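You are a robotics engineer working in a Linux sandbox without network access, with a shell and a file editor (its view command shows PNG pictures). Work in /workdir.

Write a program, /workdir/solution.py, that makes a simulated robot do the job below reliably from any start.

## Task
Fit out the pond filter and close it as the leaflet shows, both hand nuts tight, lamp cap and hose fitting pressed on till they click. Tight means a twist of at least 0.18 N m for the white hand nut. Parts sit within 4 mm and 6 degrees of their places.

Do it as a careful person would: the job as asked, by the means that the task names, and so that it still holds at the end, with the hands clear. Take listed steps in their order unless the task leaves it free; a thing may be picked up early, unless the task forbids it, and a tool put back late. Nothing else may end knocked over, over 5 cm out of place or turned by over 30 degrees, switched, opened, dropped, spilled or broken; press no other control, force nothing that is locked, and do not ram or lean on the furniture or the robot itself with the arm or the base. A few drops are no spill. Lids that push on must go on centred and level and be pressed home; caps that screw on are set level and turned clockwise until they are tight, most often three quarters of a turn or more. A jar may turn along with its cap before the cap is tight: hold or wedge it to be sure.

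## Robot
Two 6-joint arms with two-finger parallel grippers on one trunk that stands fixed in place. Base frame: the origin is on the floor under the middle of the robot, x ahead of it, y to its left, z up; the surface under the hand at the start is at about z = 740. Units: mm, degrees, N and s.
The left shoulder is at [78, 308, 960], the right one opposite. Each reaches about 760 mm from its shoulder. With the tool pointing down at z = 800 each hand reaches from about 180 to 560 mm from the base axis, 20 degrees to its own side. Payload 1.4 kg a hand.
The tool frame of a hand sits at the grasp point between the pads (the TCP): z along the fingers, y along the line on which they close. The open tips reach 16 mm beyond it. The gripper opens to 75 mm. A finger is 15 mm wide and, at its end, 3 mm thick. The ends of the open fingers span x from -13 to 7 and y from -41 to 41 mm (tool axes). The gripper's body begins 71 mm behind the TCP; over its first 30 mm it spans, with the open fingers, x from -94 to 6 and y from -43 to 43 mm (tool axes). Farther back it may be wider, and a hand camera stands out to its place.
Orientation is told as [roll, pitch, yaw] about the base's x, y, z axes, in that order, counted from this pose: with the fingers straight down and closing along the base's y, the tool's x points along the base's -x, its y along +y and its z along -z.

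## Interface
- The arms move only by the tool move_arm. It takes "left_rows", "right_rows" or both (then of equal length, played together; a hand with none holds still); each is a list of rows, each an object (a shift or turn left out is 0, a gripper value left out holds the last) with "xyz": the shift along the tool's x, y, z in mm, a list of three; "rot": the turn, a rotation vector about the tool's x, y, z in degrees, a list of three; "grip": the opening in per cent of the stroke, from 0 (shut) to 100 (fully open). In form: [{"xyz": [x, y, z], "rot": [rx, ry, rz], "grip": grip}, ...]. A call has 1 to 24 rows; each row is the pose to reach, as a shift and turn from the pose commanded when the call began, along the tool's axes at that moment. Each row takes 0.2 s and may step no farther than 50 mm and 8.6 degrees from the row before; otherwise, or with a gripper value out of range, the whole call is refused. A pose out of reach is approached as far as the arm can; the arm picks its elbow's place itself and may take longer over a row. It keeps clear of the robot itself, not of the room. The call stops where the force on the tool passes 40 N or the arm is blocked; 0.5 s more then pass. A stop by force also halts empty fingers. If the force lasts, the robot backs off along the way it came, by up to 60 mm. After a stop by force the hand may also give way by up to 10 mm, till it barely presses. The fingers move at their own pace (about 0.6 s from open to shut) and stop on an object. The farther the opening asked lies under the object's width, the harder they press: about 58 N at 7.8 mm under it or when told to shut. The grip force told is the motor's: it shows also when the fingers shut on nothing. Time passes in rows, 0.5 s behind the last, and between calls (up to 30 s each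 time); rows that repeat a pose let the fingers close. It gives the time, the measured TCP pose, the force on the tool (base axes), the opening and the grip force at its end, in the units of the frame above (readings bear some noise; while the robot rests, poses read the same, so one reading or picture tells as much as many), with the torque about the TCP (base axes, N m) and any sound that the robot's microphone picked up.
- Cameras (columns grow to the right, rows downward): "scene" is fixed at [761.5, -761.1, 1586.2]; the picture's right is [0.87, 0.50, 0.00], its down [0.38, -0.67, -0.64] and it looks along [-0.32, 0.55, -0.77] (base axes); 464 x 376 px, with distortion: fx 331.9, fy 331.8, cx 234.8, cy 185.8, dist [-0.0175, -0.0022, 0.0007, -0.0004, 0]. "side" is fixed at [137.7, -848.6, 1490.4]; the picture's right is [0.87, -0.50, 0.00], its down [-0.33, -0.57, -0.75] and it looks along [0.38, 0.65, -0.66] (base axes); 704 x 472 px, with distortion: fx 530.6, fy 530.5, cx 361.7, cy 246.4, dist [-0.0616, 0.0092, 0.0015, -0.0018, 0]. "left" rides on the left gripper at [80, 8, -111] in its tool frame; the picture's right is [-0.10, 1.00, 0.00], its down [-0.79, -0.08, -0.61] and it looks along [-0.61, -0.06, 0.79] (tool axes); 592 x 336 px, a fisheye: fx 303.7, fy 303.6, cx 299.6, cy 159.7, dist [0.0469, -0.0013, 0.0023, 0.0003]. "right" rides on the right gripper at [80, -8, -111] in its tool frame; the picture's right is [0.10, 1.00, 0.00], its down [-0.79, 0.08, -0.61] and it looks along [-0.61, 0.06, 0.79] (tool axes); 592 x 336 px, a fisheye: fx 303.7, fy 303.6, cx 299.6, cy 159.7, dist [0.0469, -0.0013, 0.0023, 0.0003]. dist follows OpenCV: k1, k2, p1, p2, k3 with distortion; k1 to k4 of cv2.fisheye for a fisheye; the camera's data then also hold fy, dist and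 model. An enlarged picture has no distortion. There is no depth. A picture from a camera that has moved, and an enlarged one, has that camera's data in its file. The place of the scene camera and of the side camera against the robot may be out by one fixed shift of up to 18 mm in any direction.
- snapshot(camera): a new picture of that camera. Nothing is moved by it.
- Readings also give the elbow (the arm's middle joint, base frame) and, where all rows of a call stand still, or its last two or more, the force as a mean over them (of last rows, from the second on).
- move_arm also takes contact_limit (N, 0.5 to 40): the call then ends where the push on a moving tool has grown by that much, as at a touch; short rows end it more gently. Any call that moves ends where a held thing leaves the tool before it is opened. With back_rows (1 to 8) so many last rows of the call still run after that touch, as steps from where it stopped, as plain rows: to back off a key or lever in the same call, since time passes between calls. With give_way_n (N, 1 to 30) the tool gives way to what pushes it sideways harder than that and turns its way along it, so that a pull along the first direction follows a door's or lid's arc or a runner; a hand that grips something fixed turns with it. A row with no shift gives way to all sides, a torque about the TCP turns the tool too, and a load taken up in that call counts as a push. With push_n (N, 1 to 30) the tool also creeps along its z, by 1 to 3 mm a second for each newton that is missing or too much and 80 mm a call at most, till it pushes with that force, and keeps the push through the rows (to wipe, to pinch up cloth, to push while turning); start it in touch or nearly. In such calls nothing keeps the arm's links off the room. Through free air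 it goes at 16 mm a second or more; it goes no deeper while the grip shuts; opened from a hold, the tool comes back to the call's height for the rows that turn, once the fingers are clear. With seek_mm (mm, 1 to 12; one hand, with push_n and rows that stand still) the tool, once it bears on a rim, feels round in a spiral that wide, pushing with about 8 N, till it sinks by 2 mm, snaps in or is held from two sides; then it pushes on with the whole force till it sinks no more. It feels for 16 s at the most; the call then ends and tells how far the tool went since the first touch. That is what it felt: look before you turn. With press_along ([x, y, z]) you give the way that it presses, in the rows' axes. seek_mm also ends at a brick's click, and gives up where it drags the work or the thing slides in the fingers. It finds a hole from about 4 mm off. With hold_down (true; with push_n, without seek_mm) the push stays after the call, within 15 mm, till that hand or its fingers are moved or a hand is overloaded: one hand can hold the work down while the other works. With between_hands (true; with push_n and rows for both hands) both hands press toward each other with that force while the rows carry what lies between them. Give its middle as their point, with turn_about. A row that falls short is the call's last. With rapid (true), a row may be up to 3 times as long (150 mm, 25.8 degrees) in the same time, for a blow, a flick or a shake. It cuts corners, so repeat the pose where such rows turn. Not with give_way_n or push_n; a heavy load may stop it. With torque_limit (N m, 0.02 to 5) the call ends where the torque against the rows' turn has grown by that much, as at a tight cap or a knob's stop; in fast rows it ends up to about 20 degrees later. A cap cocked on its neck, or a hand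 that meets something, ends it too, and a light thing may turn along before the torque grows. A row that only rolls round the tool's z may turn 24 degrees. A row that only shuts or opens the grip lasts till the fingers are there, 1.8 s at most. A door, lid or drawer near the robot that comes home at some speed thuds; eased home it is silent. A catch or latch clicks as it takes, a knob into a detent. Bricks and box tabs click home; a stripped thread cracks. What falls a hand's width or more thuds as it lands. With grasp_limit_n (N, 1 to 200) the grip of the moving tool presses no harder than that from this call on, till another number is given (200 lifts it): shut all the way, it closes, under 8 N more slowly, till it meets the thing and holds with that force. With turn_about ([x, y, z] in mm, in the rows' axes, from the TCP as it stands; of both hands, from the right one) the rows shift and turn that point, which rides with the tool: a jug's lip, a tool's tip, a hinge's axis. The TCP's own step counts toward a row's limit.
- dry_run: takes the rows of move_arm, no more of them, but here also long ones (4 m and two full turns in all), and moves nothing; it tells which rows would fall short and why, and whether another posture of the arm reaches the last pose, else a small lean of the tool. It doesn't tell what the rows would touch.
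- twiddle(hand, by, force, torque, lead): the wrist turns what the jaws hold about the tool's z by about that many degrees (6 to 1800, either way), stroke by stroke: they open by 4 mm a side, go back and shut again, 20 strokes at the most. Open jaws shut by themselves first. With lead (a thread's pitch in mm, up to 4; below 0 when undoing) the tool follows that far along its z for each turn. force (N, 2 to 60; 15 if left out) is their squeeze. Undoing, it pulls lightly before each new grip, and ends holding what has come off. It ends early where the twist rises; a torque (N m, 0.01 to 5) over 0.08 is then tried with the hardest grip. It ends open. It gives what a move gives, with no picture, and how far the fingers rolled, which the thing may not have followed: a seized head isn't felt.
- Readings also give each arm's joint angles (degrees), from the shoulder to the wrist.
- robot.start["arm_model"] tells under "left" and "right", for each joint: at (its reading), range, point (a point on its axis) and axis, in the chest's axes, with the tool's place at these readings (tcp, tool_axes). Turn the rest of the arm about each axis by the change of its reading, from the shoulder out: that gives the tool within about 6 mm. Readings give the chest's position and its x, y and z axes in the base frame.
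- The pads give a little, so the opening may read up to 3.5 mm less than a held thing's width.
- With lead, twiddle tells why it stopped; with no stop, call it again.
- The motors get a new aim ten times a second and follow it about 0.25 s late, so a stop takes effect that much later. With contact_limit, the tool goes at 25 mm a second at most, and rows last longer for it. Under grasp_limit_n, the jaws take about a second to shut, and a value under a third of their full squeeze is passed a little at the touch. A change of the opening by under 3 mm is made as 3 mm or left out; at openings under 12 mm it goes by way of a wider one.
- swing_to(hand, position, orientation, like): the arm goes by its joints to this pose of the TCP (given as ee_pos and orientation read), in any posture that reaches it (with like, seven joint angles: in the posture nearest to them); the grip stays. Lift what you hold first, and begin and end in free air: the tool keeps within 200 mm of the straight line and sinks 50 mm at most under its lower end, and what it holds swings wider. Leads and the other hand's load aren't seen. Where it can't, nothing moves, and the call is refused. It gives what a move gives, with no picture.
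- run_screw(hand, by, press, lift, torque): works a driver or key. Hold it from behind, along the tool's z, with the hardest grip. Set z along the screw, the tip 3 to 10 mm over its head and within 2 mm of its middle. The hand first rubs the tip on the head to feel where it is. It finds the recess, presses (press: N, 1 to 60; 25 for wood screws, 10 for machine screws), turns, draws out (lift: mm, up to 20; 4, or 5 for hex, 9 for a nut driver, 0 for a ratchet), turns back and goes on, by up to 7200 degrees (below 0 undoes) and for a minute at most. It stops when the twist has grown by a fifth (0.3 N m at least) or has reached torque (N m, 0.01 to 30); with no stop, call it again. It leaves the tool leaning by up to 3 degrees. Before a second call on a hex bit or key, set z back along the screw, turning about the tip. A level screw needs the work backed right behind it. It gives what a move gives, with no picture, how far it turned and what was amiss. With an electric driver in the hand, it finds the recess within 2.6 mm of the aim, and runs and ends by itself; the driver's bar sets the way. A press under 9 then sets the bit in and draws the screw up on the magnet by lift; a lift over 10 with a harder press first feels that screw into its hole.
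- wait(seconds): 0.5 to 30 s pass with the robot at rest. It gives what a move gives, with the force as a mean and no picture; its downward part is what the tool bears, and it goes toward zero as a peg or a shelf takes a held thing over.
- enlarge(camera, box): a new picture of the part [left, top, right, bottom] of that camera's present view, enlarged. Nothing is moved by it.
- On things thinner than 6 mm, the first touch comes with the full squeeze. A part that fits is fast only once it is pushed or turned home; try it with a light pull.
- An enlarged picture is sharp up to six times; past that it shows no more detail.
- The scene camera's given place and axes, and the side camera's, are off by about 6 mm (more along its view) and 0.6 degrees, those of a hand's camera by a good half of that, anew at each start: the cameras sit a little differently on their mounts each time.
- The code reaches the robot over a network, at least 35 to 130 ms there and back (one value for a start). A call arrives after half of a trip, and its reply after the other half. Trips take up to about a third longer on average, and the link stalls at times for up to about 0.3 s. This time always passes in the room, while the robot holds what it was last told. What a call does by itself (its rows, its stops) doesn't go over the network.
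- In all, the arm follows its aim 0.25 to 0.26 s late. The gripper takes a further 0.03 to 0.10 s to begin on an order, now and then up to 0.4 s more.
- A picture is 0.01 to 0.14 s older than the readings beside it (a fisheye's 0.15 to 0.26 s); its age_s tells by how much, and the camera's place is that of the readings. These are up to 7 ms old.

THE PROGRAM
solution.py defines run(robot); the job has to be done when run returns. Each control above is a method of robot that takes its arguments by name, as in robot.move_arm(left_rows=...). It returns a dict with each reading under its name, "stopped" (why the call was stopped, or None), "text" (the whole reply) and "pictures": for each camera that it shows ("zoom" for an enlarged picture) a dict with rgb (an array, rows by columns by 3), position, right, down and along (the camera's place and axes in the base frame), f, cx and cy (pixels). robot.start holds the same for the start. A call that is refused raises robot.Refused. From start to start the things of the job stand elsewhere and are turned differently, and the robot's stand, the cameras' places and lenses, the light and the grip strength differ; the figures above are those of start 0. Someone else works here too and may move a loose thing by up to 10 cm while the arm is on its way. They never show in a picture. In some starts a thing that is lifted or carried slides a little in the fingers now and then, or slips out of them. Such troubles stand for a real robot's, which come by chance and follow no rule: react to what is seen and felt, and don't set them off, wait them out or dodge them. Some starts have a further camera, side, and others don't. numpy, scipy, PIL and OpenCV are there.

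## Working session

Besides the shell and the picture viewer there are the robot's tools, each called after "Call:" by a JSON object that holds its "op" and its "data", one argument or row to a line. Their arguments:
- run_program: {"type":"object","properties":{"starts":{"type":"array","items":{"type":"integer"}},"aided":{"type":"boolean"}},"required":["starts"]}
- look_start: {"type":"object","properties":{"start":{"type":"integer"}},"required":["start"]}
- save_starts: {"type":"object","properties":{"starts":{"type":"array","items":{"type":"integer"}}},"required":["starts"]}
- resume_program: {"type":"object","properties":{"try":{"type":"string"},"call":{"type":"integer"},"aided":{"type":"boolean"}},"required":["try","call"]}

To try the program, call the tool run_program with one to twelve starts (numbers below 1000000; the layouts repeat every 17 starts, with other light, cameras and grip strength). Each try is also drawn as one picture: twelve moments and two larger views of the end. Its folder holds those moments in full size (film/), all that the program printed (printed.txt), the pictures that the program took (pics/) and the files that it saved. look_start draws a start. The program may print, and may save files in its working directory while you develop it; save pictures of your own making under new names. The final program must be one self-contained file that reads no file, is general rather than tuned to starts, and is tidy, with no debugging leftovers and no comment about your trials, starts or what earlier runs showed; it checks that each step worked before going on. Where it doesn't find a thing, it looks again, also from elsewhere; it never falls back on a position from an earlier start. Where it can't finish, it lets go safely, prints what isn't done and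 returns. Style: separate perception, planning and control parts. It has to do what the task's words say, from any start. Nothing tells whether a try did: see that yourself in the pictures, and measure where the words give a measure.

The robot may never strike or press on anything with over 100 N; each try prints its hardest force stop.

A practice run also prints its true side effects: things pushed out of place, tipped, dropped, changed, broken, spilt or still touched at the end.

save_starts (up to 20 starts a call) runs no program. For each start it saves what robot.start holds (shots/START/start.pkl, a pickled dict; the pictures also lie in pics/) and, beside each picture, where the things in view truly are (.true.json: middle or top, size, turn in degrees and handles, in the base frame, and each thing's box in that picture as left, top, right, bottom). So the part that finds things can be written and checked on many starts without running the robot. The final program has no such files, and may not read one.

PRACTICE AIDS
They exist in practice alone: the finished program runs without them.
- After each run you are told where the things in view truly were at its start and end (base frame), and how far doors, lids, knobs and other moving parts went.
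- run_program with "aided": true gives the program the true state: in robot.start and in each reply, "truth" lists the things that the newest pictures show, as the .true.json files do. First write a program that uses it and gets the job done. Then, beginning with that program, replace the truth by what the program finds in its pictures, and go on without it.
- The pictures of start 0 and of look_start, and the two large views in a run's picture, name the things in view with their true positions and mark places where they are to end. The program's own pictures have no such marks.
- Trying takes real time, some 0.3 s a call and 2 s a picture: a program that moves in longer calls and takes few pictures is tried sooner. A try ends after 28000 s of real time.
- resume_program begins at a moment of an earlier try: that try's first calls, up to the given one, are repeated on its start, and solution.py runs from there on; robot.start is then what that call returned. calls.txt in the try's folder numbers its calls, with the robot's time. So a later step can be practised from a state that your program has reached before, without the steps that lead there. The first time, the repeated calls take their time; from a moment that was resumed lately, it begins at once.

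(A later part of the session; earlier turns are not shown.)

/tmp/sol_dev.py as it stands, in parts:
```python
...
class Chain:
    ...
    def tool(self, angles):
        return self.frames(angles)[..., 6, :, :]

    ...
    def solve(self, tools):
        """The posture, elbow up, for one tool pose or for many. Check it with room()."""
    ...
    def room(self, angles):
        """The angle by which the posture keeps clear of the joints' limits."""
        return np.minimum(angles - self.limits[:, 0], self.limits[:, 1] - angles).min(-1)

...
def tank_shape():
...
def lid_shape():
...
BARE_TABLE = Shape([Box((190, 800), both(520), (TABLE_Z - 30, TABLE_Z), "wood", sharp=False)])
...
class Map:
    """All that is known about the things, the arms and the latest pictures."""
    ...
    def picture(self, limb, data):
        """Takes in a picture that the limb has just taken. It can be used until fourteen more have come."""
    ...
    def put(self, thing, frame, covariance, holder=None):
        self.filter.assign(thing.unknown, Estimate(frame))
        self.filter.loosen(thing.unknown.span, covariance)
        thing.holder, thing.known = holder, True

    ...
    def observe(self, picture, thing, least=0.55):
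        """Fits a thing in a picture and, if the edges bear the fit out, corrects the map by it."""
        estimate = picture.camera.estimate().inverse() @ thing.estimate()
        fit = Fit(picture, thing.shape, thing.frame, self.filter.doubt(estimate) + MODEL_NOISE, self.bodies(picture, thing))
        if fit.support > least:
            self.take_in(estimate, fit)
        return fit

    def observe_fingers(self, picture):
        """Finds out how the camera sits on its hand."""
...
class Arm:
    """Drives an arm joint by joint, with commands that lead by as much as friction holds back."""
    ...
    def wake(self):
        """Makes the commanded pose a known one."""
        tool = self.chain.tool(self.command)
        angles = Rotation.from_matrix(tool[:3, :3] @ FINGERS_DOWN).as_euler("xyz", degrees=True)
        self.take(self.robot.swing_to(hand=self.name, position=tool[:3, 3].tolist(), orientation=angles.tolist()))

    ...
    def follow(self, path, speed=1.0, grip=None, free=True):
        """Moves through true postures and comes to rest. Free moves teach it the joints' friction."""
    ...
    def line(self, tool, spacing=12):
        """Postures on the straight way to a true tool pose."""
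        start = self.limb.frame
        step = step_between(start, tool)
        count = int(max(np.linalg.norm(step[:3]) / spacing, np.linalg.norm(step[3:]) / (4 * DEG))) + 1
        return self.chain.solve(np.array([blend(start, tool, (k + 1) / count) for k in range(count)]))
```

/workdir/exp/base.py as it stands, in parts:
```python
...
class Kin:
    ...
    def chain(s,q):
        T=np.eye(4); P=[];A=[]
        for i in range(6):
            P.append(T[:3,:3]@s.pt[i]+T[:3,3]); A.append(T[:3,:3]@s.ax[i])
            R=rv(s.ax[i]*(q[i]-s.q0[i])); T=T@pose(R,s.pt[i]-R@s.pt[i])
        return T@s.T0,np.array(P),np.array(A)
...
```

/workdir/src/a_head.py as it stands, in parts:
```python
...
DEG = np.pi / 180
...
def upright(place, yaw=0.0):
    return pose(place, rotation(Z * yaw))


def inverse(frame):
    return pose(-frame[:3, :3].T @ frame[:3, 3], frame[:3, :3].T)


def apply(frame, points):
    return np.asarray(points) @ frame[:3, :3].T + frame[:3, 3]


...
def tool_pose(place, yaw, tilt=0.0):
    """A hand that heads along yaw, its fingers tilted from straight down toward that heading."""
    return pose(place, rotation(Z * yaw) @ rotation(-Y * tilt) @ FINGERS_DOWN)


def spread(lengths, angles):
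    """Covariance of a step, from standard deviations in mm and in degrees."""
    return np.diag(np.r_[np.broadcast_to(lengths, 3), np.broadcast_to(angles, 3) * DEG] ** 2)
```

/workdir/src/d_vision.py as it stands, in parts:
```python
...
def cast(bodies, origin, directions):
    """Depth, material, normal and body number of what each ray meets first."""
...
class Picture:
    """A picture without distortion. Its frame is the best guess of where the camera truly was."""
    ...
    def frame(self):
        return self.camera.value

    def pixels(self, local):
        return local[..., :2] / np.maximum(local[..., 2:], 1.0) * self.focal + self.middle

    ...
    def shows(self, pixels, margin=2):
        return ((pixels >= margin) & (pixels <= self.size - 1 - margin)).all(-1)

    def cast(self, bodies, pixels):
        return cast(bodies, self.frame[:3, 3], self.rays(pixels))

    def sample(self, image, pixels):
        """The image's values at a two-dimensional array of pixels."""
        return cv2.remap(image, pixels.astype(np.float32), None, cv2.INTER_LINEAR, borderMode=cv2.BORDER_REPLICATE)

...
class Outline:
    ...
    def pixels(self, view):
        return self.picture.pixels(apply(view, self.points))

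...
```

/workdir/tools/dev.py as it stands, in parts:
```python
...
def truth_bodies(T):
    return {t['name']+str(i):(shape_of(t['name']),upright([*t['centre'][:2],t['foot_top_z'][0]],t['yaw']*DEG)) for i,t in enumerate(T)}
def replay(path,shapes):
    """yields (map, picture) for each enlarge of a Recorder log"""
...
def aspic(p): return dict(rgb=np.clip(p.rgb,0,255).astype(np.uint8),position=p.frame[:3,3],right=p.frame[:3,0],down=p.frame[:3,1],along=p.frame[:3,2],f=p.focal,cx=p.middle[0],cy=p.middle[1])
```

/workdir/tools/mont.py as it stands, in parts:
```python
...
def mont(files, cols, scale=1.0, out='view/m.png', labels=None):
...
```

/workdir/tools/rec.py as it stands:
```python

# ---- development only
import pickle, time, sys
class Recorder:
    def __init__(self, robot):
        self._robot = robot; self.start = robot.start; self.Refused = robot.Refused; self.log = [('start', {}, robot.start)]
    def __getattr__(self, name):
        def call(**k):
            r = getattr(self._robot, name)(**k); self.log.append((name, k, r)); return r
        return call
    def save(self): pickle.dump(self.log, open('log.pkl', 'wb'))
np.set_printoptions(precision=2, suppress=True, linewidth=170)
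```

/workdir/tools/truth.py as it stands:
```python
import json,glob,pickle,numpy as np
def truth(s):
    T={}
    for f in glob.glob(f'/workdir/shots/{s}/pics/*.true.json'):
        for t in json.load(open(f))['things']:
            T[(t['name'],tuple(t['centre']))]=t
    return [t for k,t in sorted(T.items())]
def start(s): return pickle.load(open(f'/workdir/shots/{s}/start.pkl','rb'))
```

```bash
cd /workdir; git add -A >/dev/null 2>&1; git commit -qm "base" 2>&1 | tail -1; cat .gitignore; cat tools/mont.py; cat > /tmp/a.py <<'E'
import sys; sys.path[:0]=['/workdir/tools']
from dev import *
S=pickle.load(open('view/survey.pkl','rb'))
ims=[p['rgb'][:,:,::-1] for p,_,_ in S[0]]
rows=[np.hstack(ims[:5]),np.hstack(ims[5:])]
cv2.imwrite('view/m.png',cv2.resize(np.vstack(rows),None,fx=.66,fy=.66,interpolation=cv2.INTER_AREA))
E
python /tmp/a.py; python -c "
import sys; sys.path[:0]=['/workdir/tools']
from truth import *
for t in truth(0): print(t)
"
```

```text
bash: line 127: git: command not found
runs
shots
view
pics
start0
__pycache__
import sys, cv2, numpy as np
def mont(files, cols, scale=1.0, out='view/m.png', labels=None):
    ims=[cv2.imread(f) if isinstance(f,str) else f for f in files]
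    ims=[cv2.resize(i,None,fx=scale,fy=scale,interpolation=cv2.INTER_CUBIC if scale>1 else cv2.INTER_AREA) for i in ims]
    h=max(i.shape[0] for i in ims); w=max(i.shape[1] for i in ims)
    rows=(len(ims)+cols-1)//cols
    M=np.zeros((rows*h,cols*w,3),np.uint8)
    for k,i in enumerate(ims):
        r,c=divmod(k,cols); M[r*h:r*h+i.shape[0],c*w:c*w+i.shape[1]]=i
        lab=labels[k] if labels else (files[k] if isinstance(files[k],str) else str(k))
        cv2.putText(M,lab[-40:],(c*w+3,r*h+12),cv2.FONT_HERSHEY_SIMPLEX,0.42,(0,255,255),1)
    cv2.imwrite(out,M)
if __name__=='__main__':
    mont(sys.argv[4:],int(sys.argv[2]),float(sys.argv[3]),sys.argv[1])
{'name': 'black filter brush', 'centre': [359.0, 355.0, 786.0], 'size': [40.0, 40.0, 92.0], 'yaw': -10.0, 'tilt': 0, 'foot_top_z': [740.0, 832.0], 'box': [216, 68, 258, 125]}
{'name': 'black filter brush', 'centre': [486.0, 302.0, 786.0], 'size': [40.0, 40.0, 92.0], 'yaw': 152.0, 'tilt': 0, 'foot_top_z': [740.0, 832.0], 'box': [229, 152, 238, 194]}
{'name': 'black filter brush', 'centre': [546.0, 425.0, 786.0], 'size': [40.0, 40.0, 92.0], 'yaw': 0.0, 'tilt': 0, 'foot_top_z': [740.0, 832.0], 'box': [296, 175, 323, 230]}
{'name': 'blue filter pad', 'centre': [673.0, 272.0, 787.0], 'size': [26.0, 137.0, 94.0], 'yaw': 38.0, 'tilt': 0, 'foot_top_z': [740.0, 834.0], 'box': [227, 216, 265, 279]}
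{'name': 'filter tank', 'centre': [516.0, -55.0, 804.0], 'size': [312.0, 158.0, 128.0], 'yaw': -108.0, 'tilt': 0, 'foot_top_z': [740.0, 868.0], 'box': [-38, 147, 129, 270]}
{'name': 'green filter lid', 'centre': [432.0, -351.0, 755.0], 'size': [312.0, 158.0, 30.0], 'yaw': 2.0, 'tilt': 0, 'foot_top_z': [740.0, 770.0], 'box': [-67, 93, -8, 184]}
{'name': 'green filter pad', 'centre': [522.0, 237.0, 787.0], 'size': [26.0, 137.0, 94.0], 'yaw': -98.0, 'tilt': 0, 'foot_top_z': [740.0, 834.0], 'box': [164, 148, 196, 194]}
{'name': 'grey standpipe', 'centre': [496.0, 177.0, 784.0], 'size': [30.0, 30.0, 88.0], 'yaw': 92.0, 'tilt': 0, 'foot_top_z': [740.0, 828.0], 'box': [127, 165, 167, 219]}
{'name': 'orange cartridge', 'centre': [392.0, 269.0, 786.0], 'size': [42.0, 42.0, 92.0], 'yaw': -172.0, 'tilt': 0, 'foot_top_z': [740.0, 832.0], 'box': [155, 97, 202, 156]}
{'name': 'purple cartridge', 'centre': [364.0, 446.0, 786.0], 'size': [42.0, 42.0, 92.0], 'yaw': -68.0, 'tilt': 0, 'foot_top_z': [740.0, 832.0], 'box': [297, 62, 336, 121]}
{'name': 'red filter pad', 'centre': [321.0, 204.0, 787.0], 'size': [26.0, 137.0, 94.0], 'yaw': 13.0, 'tilt': 0, 'foot_top_z': [740.0, 834.0], 'box': [65, 43, 175, 123]}
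{'name': 'ultraviolet lamp', 'centre': [321.0, -86.0, 801.0], 'size': [24.0, 24.0, 106.0], 'yaw': -73.0, 'tilt': 0, 'foot_top_z': [748.0, 854.0], 'box': [-46, 112, -6, 152]}
{'name': 'white divider', 'centre': [311.0, 26.0, 792.0], 'size': [4.0, 138.0, 88.0], 'yaw': 17.0, 'tilt': 2, 'foot_top_z': [748.0, 836.0], 'box': [-17, 69, 59, 142]}
{'name': 'white hand nut', 'centre': [411.0, -510.0, 749.0], 'size': [30.0, 30.0, 19.0], 'yaw': 23.0, 'tilt': 0, 'foot_top_z': [740.0, 759.0], 'box': [-67, 161, -59, 173]}
{'name': 'white hand nut', 'centre': [479.0, -477.0, 749.0], 'size': [30.0, 30.0, 19.0], 'yaw': 146.0, 'tilt': 0, 'foot_top_z': [740.0, 759.0], 'box': [-50, 180, -39, 192]}
{'name': 'yellow divider', 'centre': [269.0, 13.0, 792.0], 'size': [4.0, 138.0, 88.0], 'yaw': 17.0, 'tilt': 2, 'foot_top_z': [748.0, 836.0], 'box': [-36, 45, 41, 120]}
```

View /workdir/view/m.png

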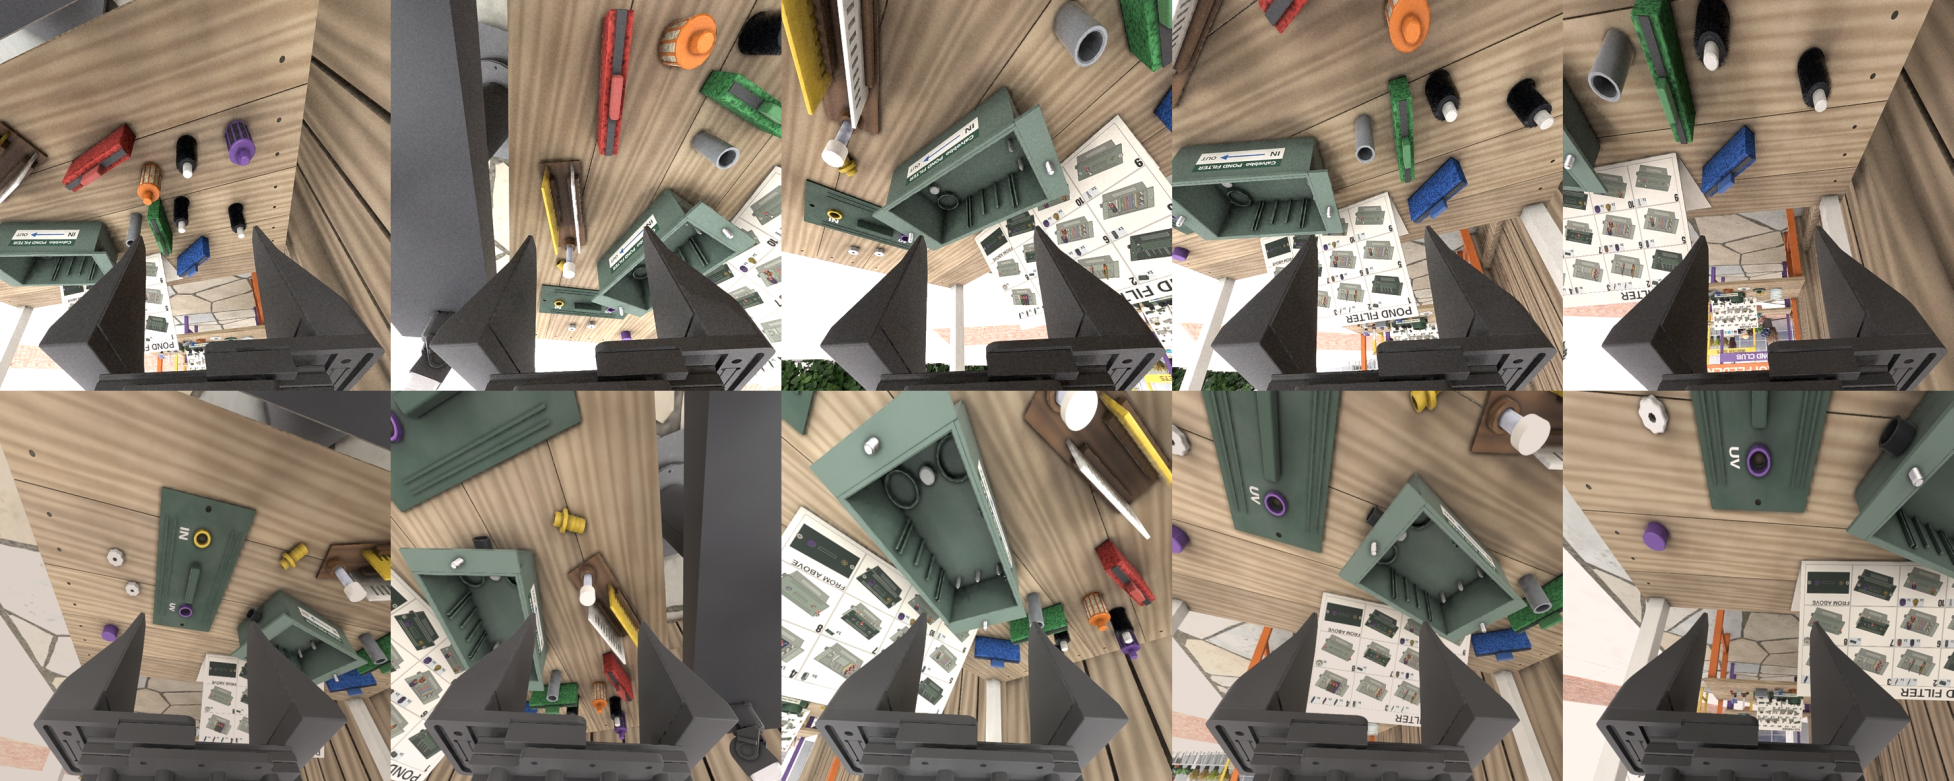

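View /workdir/start0/pics/000_side.png

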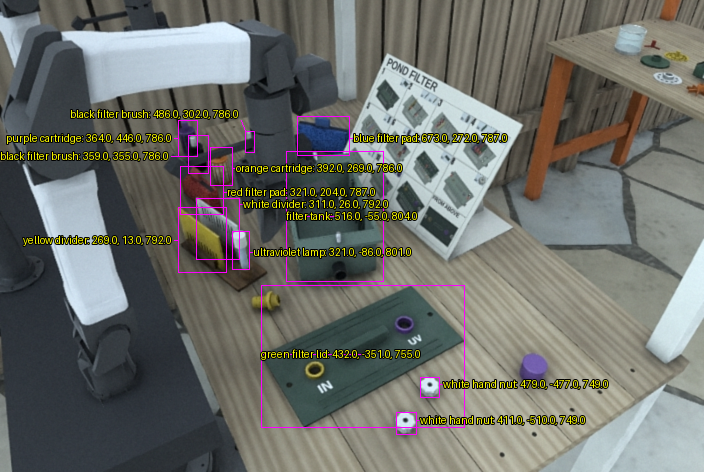

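```bash
cd /workdir; cat > /tmp/a.py <<'E'
import sys; sys.path[:0]=['/workdir/tools']
from dev import *
from truth import truth
S=pickle.load(open('view/survey.pkl','rb'))
def ortho(s,z=740,xr=(60,960),yr=(-780,780),k=0.62):
    xs,ys=np.meshgrid(np.arange(xr[1],xr[0],-1/k),np.arange(yr[1],yr[0],-1/k),indexing='ij')
    P=np.stack([xs,ys,0*xs+z],-1); out=np.zeros(xs.shape+(3,),np.float32); best=np.zeros(xs.shape)
    for d,h,hf in S[s]:
        p=Picture(d); loc=apply(inverse(p.frame),P); u=p.pixels(loc)
        g=np.stack(np.meshgrid(np.arange(0,592,4),np.arange(0,592,4)),-1).reshape(-1,2).astype(float)
        m=(p.cast([(h,hf)],g)[3]<0).reshape(148,148).astype(np.uint8); m=cv2.erode(m,np.ones((5,5)),borderValue=1).astype(np.float32)
        w=p.shows(u)*(loc[...,2]>30)*p.sample(m,u/4)*(p.frame[2,3]-z)/np.linalg.norm(loc,axis=-1)
        b=w>best; out[b]=p.sample(p.rgb,u)[b]; best[b]=w[b]
    im=np.ascontiguousarray(out[:,:,::-1].astype(np.uint8))
    for x in range(100,1000,100): cv2.putText(im,str(x),(0,int((xr[1]-x)*k)),0,.4,(0,0,255)); cv2.line(im,(30,int((xr[1]-x)*k)),(9999,int((xr[1]-x)*k)),(255,255,0),1)
    for y in range(-700,800,100): cv2.putText(im,str(y),(int((yr[1]-y)*k),12),0,.4,(0,0,255)); cv2.line(im,(int((yr[1]-y)*k),15),(int((yr[1]-y)*k),9999),(255,255,0),1)
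    return im
mont([ortho(s) for s in (0,1,2,4,5,7)],2,labels=[str(s) for s in (0,1,2,4,5,7)])
E
python /tmp/a.py
```

```text
(no output)
```

View /workdir/view/m.png

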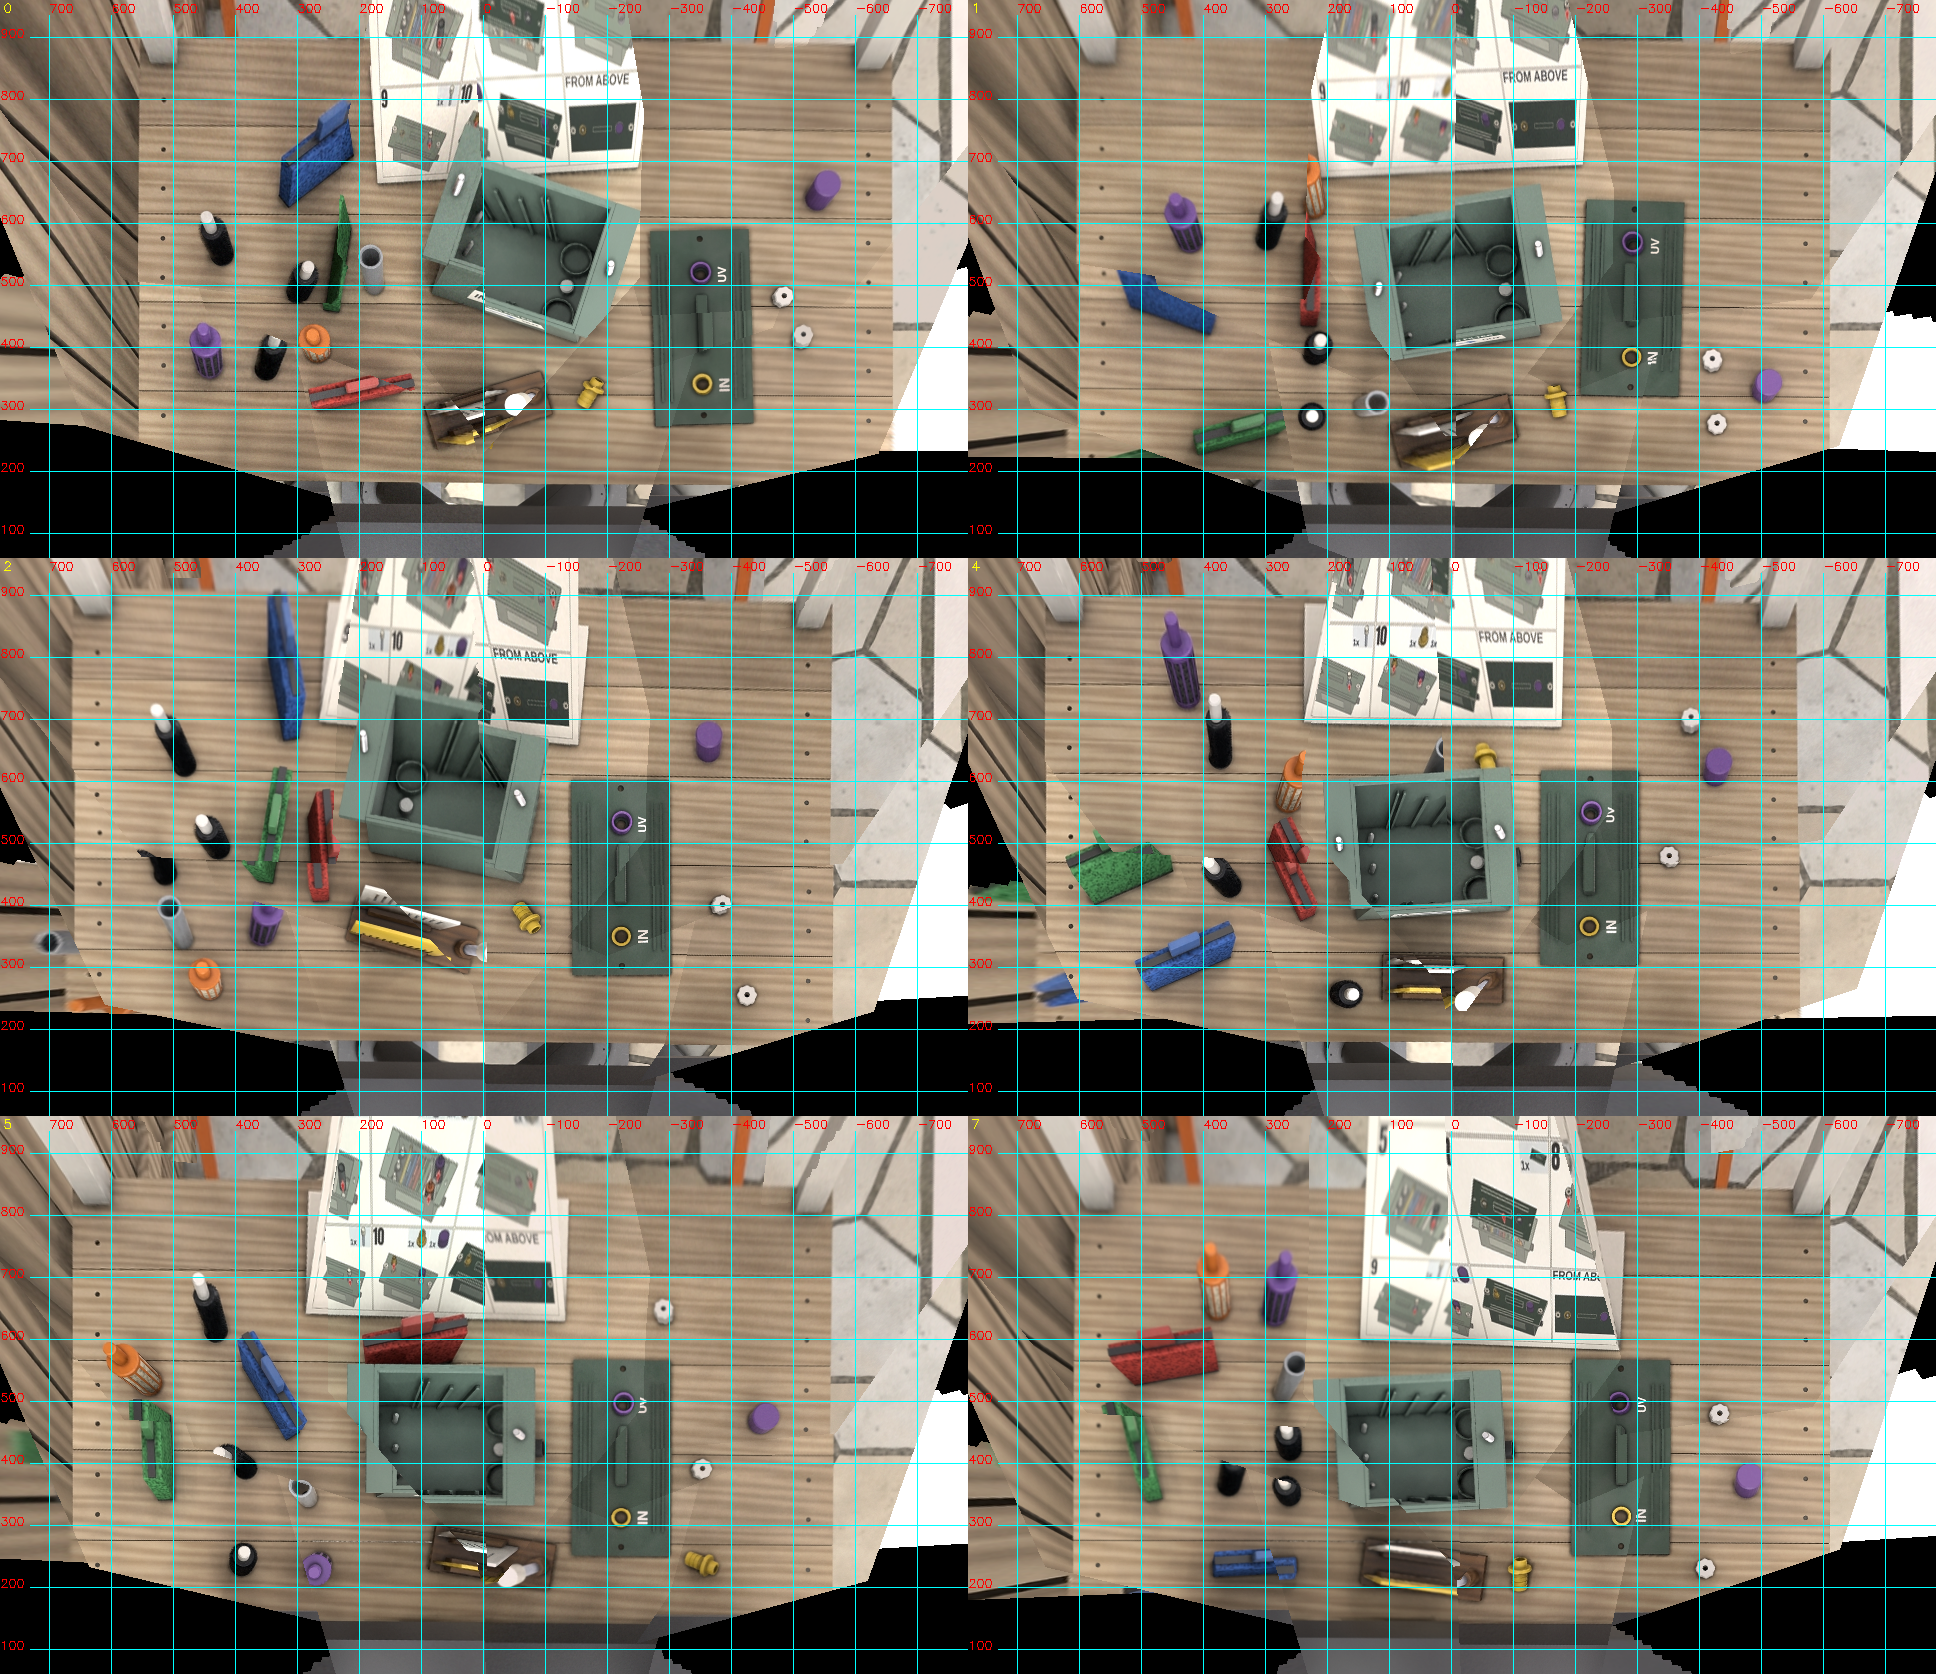

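```bash
cd /workdir; mkdir -p backups; cat > exp/e8.py <<'E'
def fisheye_box(data, frame, points, margin=6):
    local = apply(inverse(frame), points)
    out = np.hypot(local[:,0], local[:,1]); theta = np.arctan2(out, local[:,2])
    d = theta*(1+sum(k*theta**(2*i+2) for i,k in enumerate(data['dist'])))
    u = local[:,:2]/out[:,None]*d[:,None]*data['f']+[data['cx'],data['cy']]
    return np.r_[u.min(0)-margin,u.max(0)+margin]
def run(robot):
    robot=Recorder(robot)
    W=Map(robot.start,{'table':BARE_TABLE,'tank':tank_shape(),'lid':lid_shape()})
    W.put(W.things['tank'],upright((516,-55,740),-108*DEG),spread((.5,.5,.3),(.2,.2,.5)))
    W.put(W.things['lid'],upright((432,-351,740),2*DEG),spread((.5,.5,.3),(.2,.2,.5)))
    A={n:Arm(robot,l) for n,l in W.limbs.items()}
    targets={'brush':((359,355,786),52),'brush2':((486,302,786),52),'orange':((392,269,786),52),'purple':((364,446,786),52),'pipe':((496,177,784),50),
      'red':((321,204,787),80),'green':((522,237,787),80),'rack':((298,-8,790),110),'lamp':((321,-86,800),60),'lid':((432,-351,750),150),'in':((335,-354,750),45),'uv':((516,-348,750),45),
      'nut':((411,-510,749),24),'nut2':((479,-477,749),24),'cap':((640,-545,757),38),'fitting':((325,-172,755),38)}
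    def shot(a,box,tag):
        p=W.picture(a.limb,robot.enlarge(camera=a.name,box=[int(b) for b in box])['pictures']['zoom']); robot.log[-1][1]['tag']=tag; return p
    plan={'left':[((270,380,1050),-10,15,'brush orange red'),((300,150,1030),-70,5,'rack red lamp'),((430,80,1030),-45,20,'pipe rack'),((420,210,1050),-15,20,'pipe green orange'),
                  ((300,330,930),0,28,'brush brush2 orange purple pipe green'),((330,200,950),-65,25,'rack lamp red fitting'),((290,380,930),-35,25,'red orange brush pipe rack')],
          'right':[((270,-380,1050),10,15,'lid in uv nut fitting'),((300,-150,1030),70,5,'rack lamp'),((430,-80,1030),45,20,'rack lamp'),((420,-210,1050),15,20,'fitting uv'),
                  ((300,-330,860),0,28,'lid in uv nut nut2 cap'),((330,-240,900),65,25,'rack lamp fitting'),((330,-440,860),-10,25,'nut nut2 cap uv in'),((300,-330,850),45,25,'fitting rack lamp'),((560,-470,900),-15,10,'cap nut2')]}
    for n,a in A.items():
        a.wake()
        for i,(p,yaw,tilt,names) in enumerate(plan[n]):
            q=a.chain.solve(tool_pose(p,yaw*DEG,tilt*DEG))
            if a.chain.room(q)<0.02 or np.linalg.norm(a.chain.tool(q)[:3,3]-p)>1: print('skip',n,p); continue
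            a.follow([q])
            pic=shot(a,[80,0,520,190],'wide'); W.observe_fingers(pic)
            for k in('tank','lid'): W.observe(pic,W.things[k])
            for k in names.split():
                c,r=targets[k]; cam=pic.frame
                pts=np.array(c)+r*np.vstack([cam[:3,:2].T,-cam[:3,:2].T])
                b=fisheye_box(robot.start['pictures'][n],cam,pts,0); b=np.clip(b,0,[592,336,592,336])
                if min(b[2]-b[0],b[3]-b[1])<12: print('out',n,i,k); continue
                shot(a,b,k)
        s=1 if n=='left' else -1
        a.follow([a.chain.solve(tool_pose((270,380*s,1050),-10*DEG*s,15*DEG))])
    robot.save()
E
tools/build.sh tools/rec.py exp/e8.py; cat tools/build.sh
```

```text
#!/bin/bash
cd /workdir; cat src/*.py "$@" > solution.py; python3 -m py_compile solution.py
```

Call:
{"op": "run_program", "data": {
  "starts": [0]
}}

```text
start 0: the program ran to its end; ended at 66 s after 83 calls; force stops 0; side effects: none; picture: runs/011_start0/film.png
truly, at the start (base frame, mm): filter tank middle [516.0, -55.0, 804.0], turned -108.0 degrees; yellow divider middle [269.0, 13.0, 792.0], turned 17.0 degrees; white divider middle [311.0, 26.0, 792.0], turned 17.0 degrees; grey standpipe middle [496.0, 177.0, 784.0], turned 92.0 degrees; orange cartridge middle [392.0, 269.0, 786.0], turned -172.0 degrees; purple cartridge middle [364.0, 446.0, 786.0], turned -68.0 degrees; blue filter pad middle [673.0, 272.0, 787.0], turned 38.0 degrees; red filter pad middle [321.0, 204.0, 787.0], turned 13.0 degrees; green filter pad middle [522.0, 237.0, 787.0], turned -98.0 degrees; black filter brush middle [359.0, 355.0, 786.0], turned -10.0 degrees; black filter brush middle [546.0, 425.0, 786.0], turned 0.0 degrees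; black filter brush middle [486.0, 302.0, 786.0], turned 152.0 degrees; green filter lid middle [432.0, -351.0, 755.0], turned 2.0 degrees; ultraviolet lamp middle [321.0, -86.0, 801.0], turned -73.0 degrees; white hand nut middle [411.0, -510.0, 749.0], turned 23.0 degrees; white hand nut middle [479.0, -477.0, 749.0], turned 146.0 degrees
truly, at the end (base frame, mm): filter tank middle [516.0, -55.0, 804.0], turned -108.0 degrees; yellow divider middle [269.0, 13.0, 792.0], turned 17.0 degrees; white divider middle [311.0, 26.0, 792.0], turned 17.0 degrees; grey standpipe middle [496.0, 177.0, 784.0], turned 92.0 degrees; orange cartridge middle [392.0, 269.0, 786.0], turned -172.0 degrees; purple cartridge middle [364.0, 446.0, 786.0], turned -68.0 degrees; blue filter pad middle [673.0, 272.0, 787.0], turned 38.0 degrees; red filter pad middle [321.0, 204.0, 787.0], turned 13.0 degrees; green filter pad middle [522.0, 237.0, 787.0], turned -98.0 degrees; black filter brush middle [359.0, 355.0, 786.0], turned -10.0 degrees; black filter brush middle [546.0, 425.0, 786.0], turned 0.0 degrees; black filter brush middle [486.0, 302.0, 786.0], turned 152.0 degrees; green filter lid middle [432.0, -351.0, 755.0], turned 2.0 degrees; ultraviolet lamp middle [321.0, -86.0, 801.0], turned -73.0 degrees; white hand nut middle [411.0, -510.0, 749.0], turned 23.0 degrees; white hand nut middle [479.0, -477.0, 749.0], turned 146.0 degrees
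out left 2 pipe
out left 3 orange
out right 2 lamp
out right 3 fitting
out right 3 uv
skip right (560, -470, 900)
```

```bash
cd /workdir; cat > exp/t8.py <<'E'
import sys; sys.path[:0]=['/workdir/tools']
from dev import *
from truth import truth
B=truth_bodies(truth(0)); path='runs/011_start0/log.pkl'
W,gen=replay(path,{'table':BARE_TABLE,**{k:b[0] for k,b in B.items()}})
for k,b in B.items(): W.put(W.things[k],b[1],spread((.5,.5,.3),(.2,.2,.5)))
tags=[k['tag'] for n,k,r in pickle.load(open(path,'rb')) if n=='enlarge']
out=[]; g=-1
for tag,p in zip(tags,gen):
    if tag=='wide':
        g+=1; W.observe_fingers(p)
        for rep in range(1):
            for k in B:
                if 'tank' in k or 'lid' in k: W.observe(p,W.things[k])
        gain=np.median((p.rgb/np.maximum(p.raw,1)).reshape(-1,3),0)
    p.rgb=p.raw*gain
    out.append(dict(tag=tag,group=g,pic=aspic(p),hand=(p.hand,p.frame@inverse(p.limb.mount.value))))
pickle.dump(out,open('view/close.pkl','wb'))
print([(o['tag'],o['group']) for o in out])
E
python exp/t8.py; cat > tools/show.py <<'E'
import sys,pickle,cv2,numpy as np
from mont import mont
C=pickle.load(open('/workdir/view/close.pkl','rb'))
sel=[(i,c) for i,c in enumerate(C) if c['tag'] in sys.argv[3:]]
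mont([np.ascontiguousarray(c['pic']['rgb'][::-1,::-1,::-1]) for i,c in sel],int(sys.argv[1]),float(sys.argv[2]),labels=['%d %s'%(i,c['tag']) for i,c in sel])
E
python tools/show.py 5 0.66 brush brush2 orange purple pipe
```

```text
[('wide', 0), ('brush', 0), ('orange', 0), ('red', 0), ('wide', 1), ('rack', 1), ('red', 1), ('lamp', 1), ('wide', 2), ('rack', 2), ('wide', 3), ('pipe', 3), ('green', 3), ('wide', 4), ('brush', 4), ('brush2', 4), ('orange', 4), ('purple', 4), ('pipe', 4), ('green', 4), ('wide', 5), ('rack', 5), ('lamp', 5), ('red', 5), ('fitting', 5), ('wide', 6), ('red', 6), ('orange', 6), ('brush', 6), ('pipe', 6), ('rack', 6), ('wide', 7), ('lid', 7), ('in', 7), ('uv', 7), ('nut', 7), ('fitting', 7), ('wide', 8), ('rack', 8), ('lamp', 8), ('wide', 9), ('rack', 9), ('wide', 10), ('wide', 11), ('lid', 11), ('in', 11), ('uv', 11), ('nut', 11), ('nut2', 11), ('cap', 11), ('wide', 12), ('rack', 12), ('lamp', 12), ('fitting', 12), ('wide', 13), ('nut', 13), ('nut2', 13), ('cap', 13), ('uv', 13), ('in', 13), ('wide', 14), ('fitting', 14), ('rack', 14), ('lamp', 14)]
```

View /workdir/view/m.png

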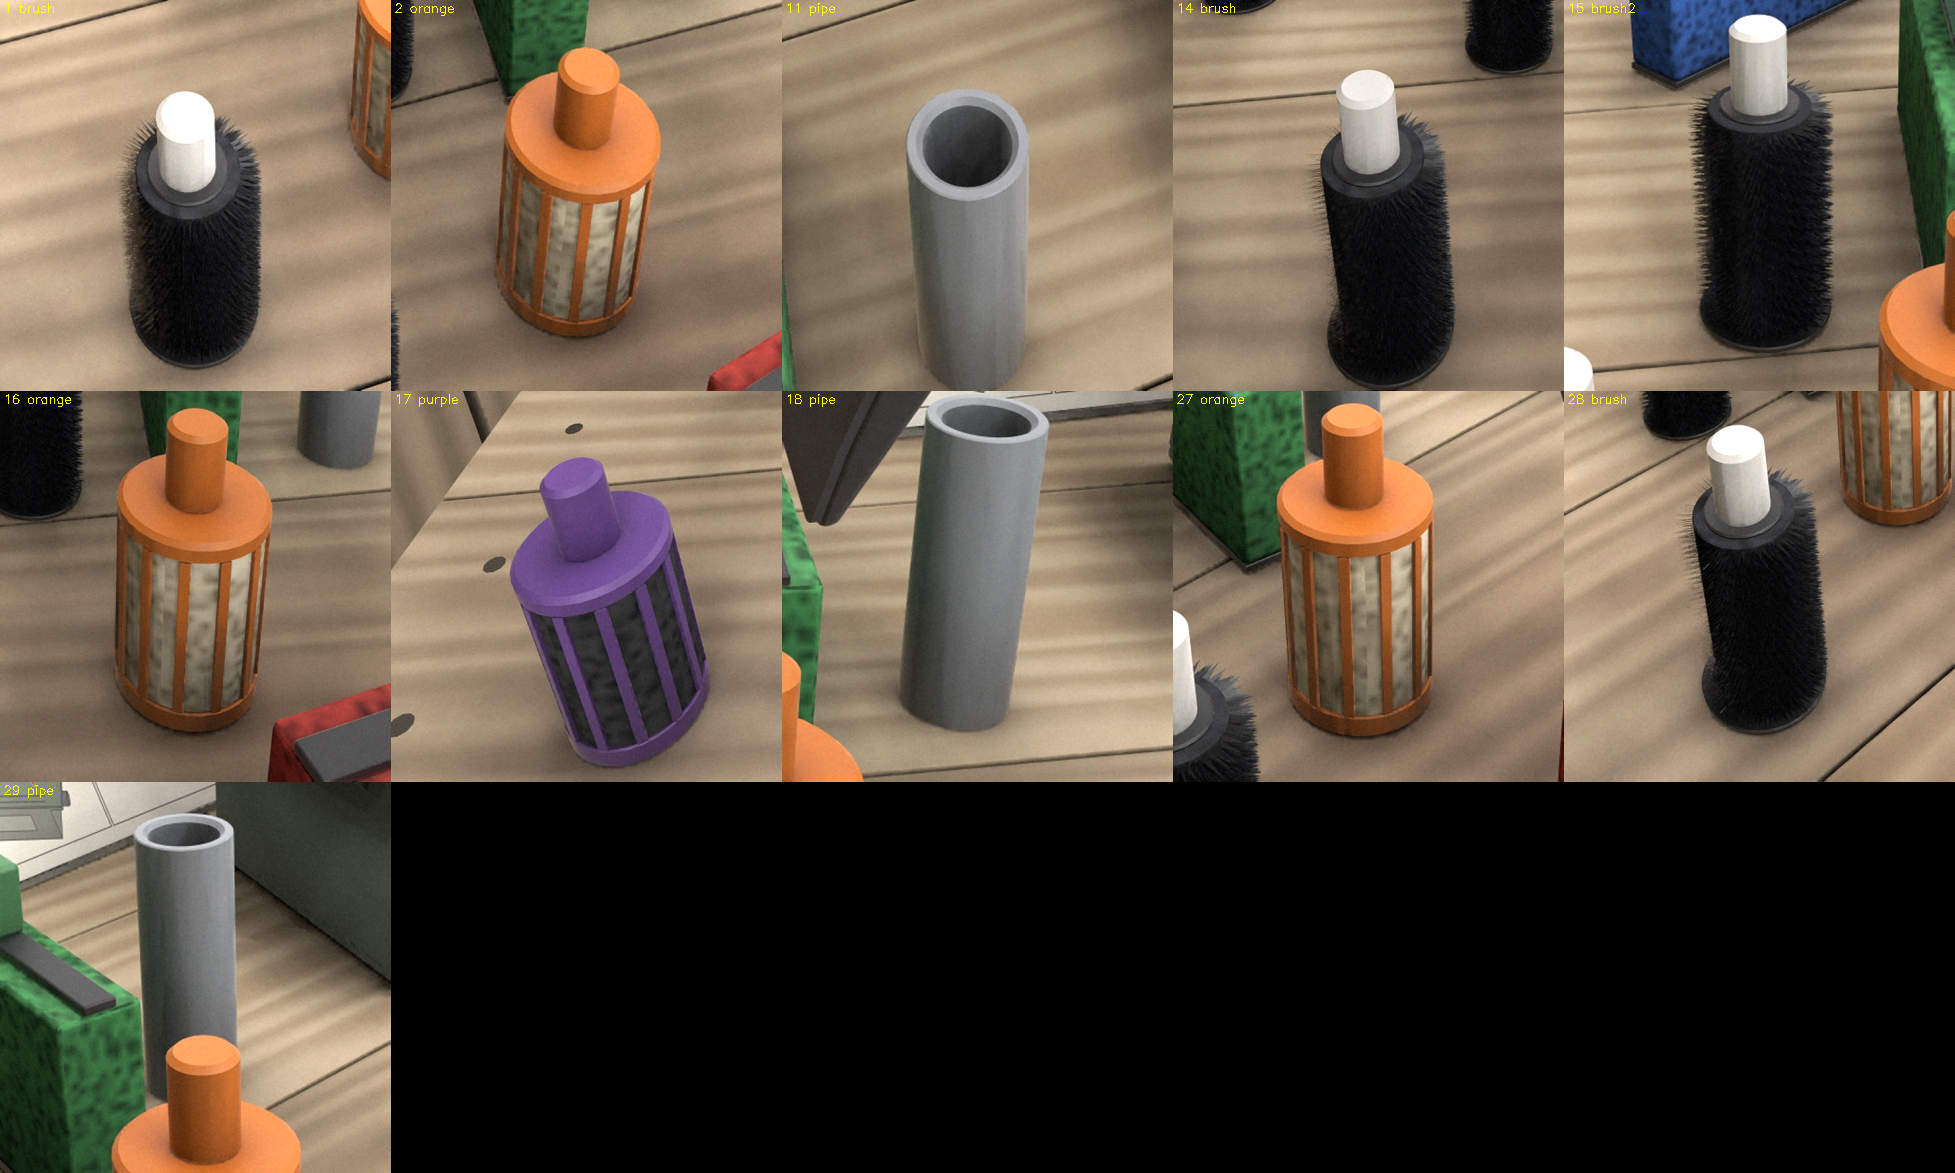

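```bash
cd /workdir; python tools/show.py 5 0.66 rack lamp; cp view/m.png view/m2.png; python tools/show.py 6 0.55 lid in uv nut nut2 cap fitting
```

```text
(no output)
```

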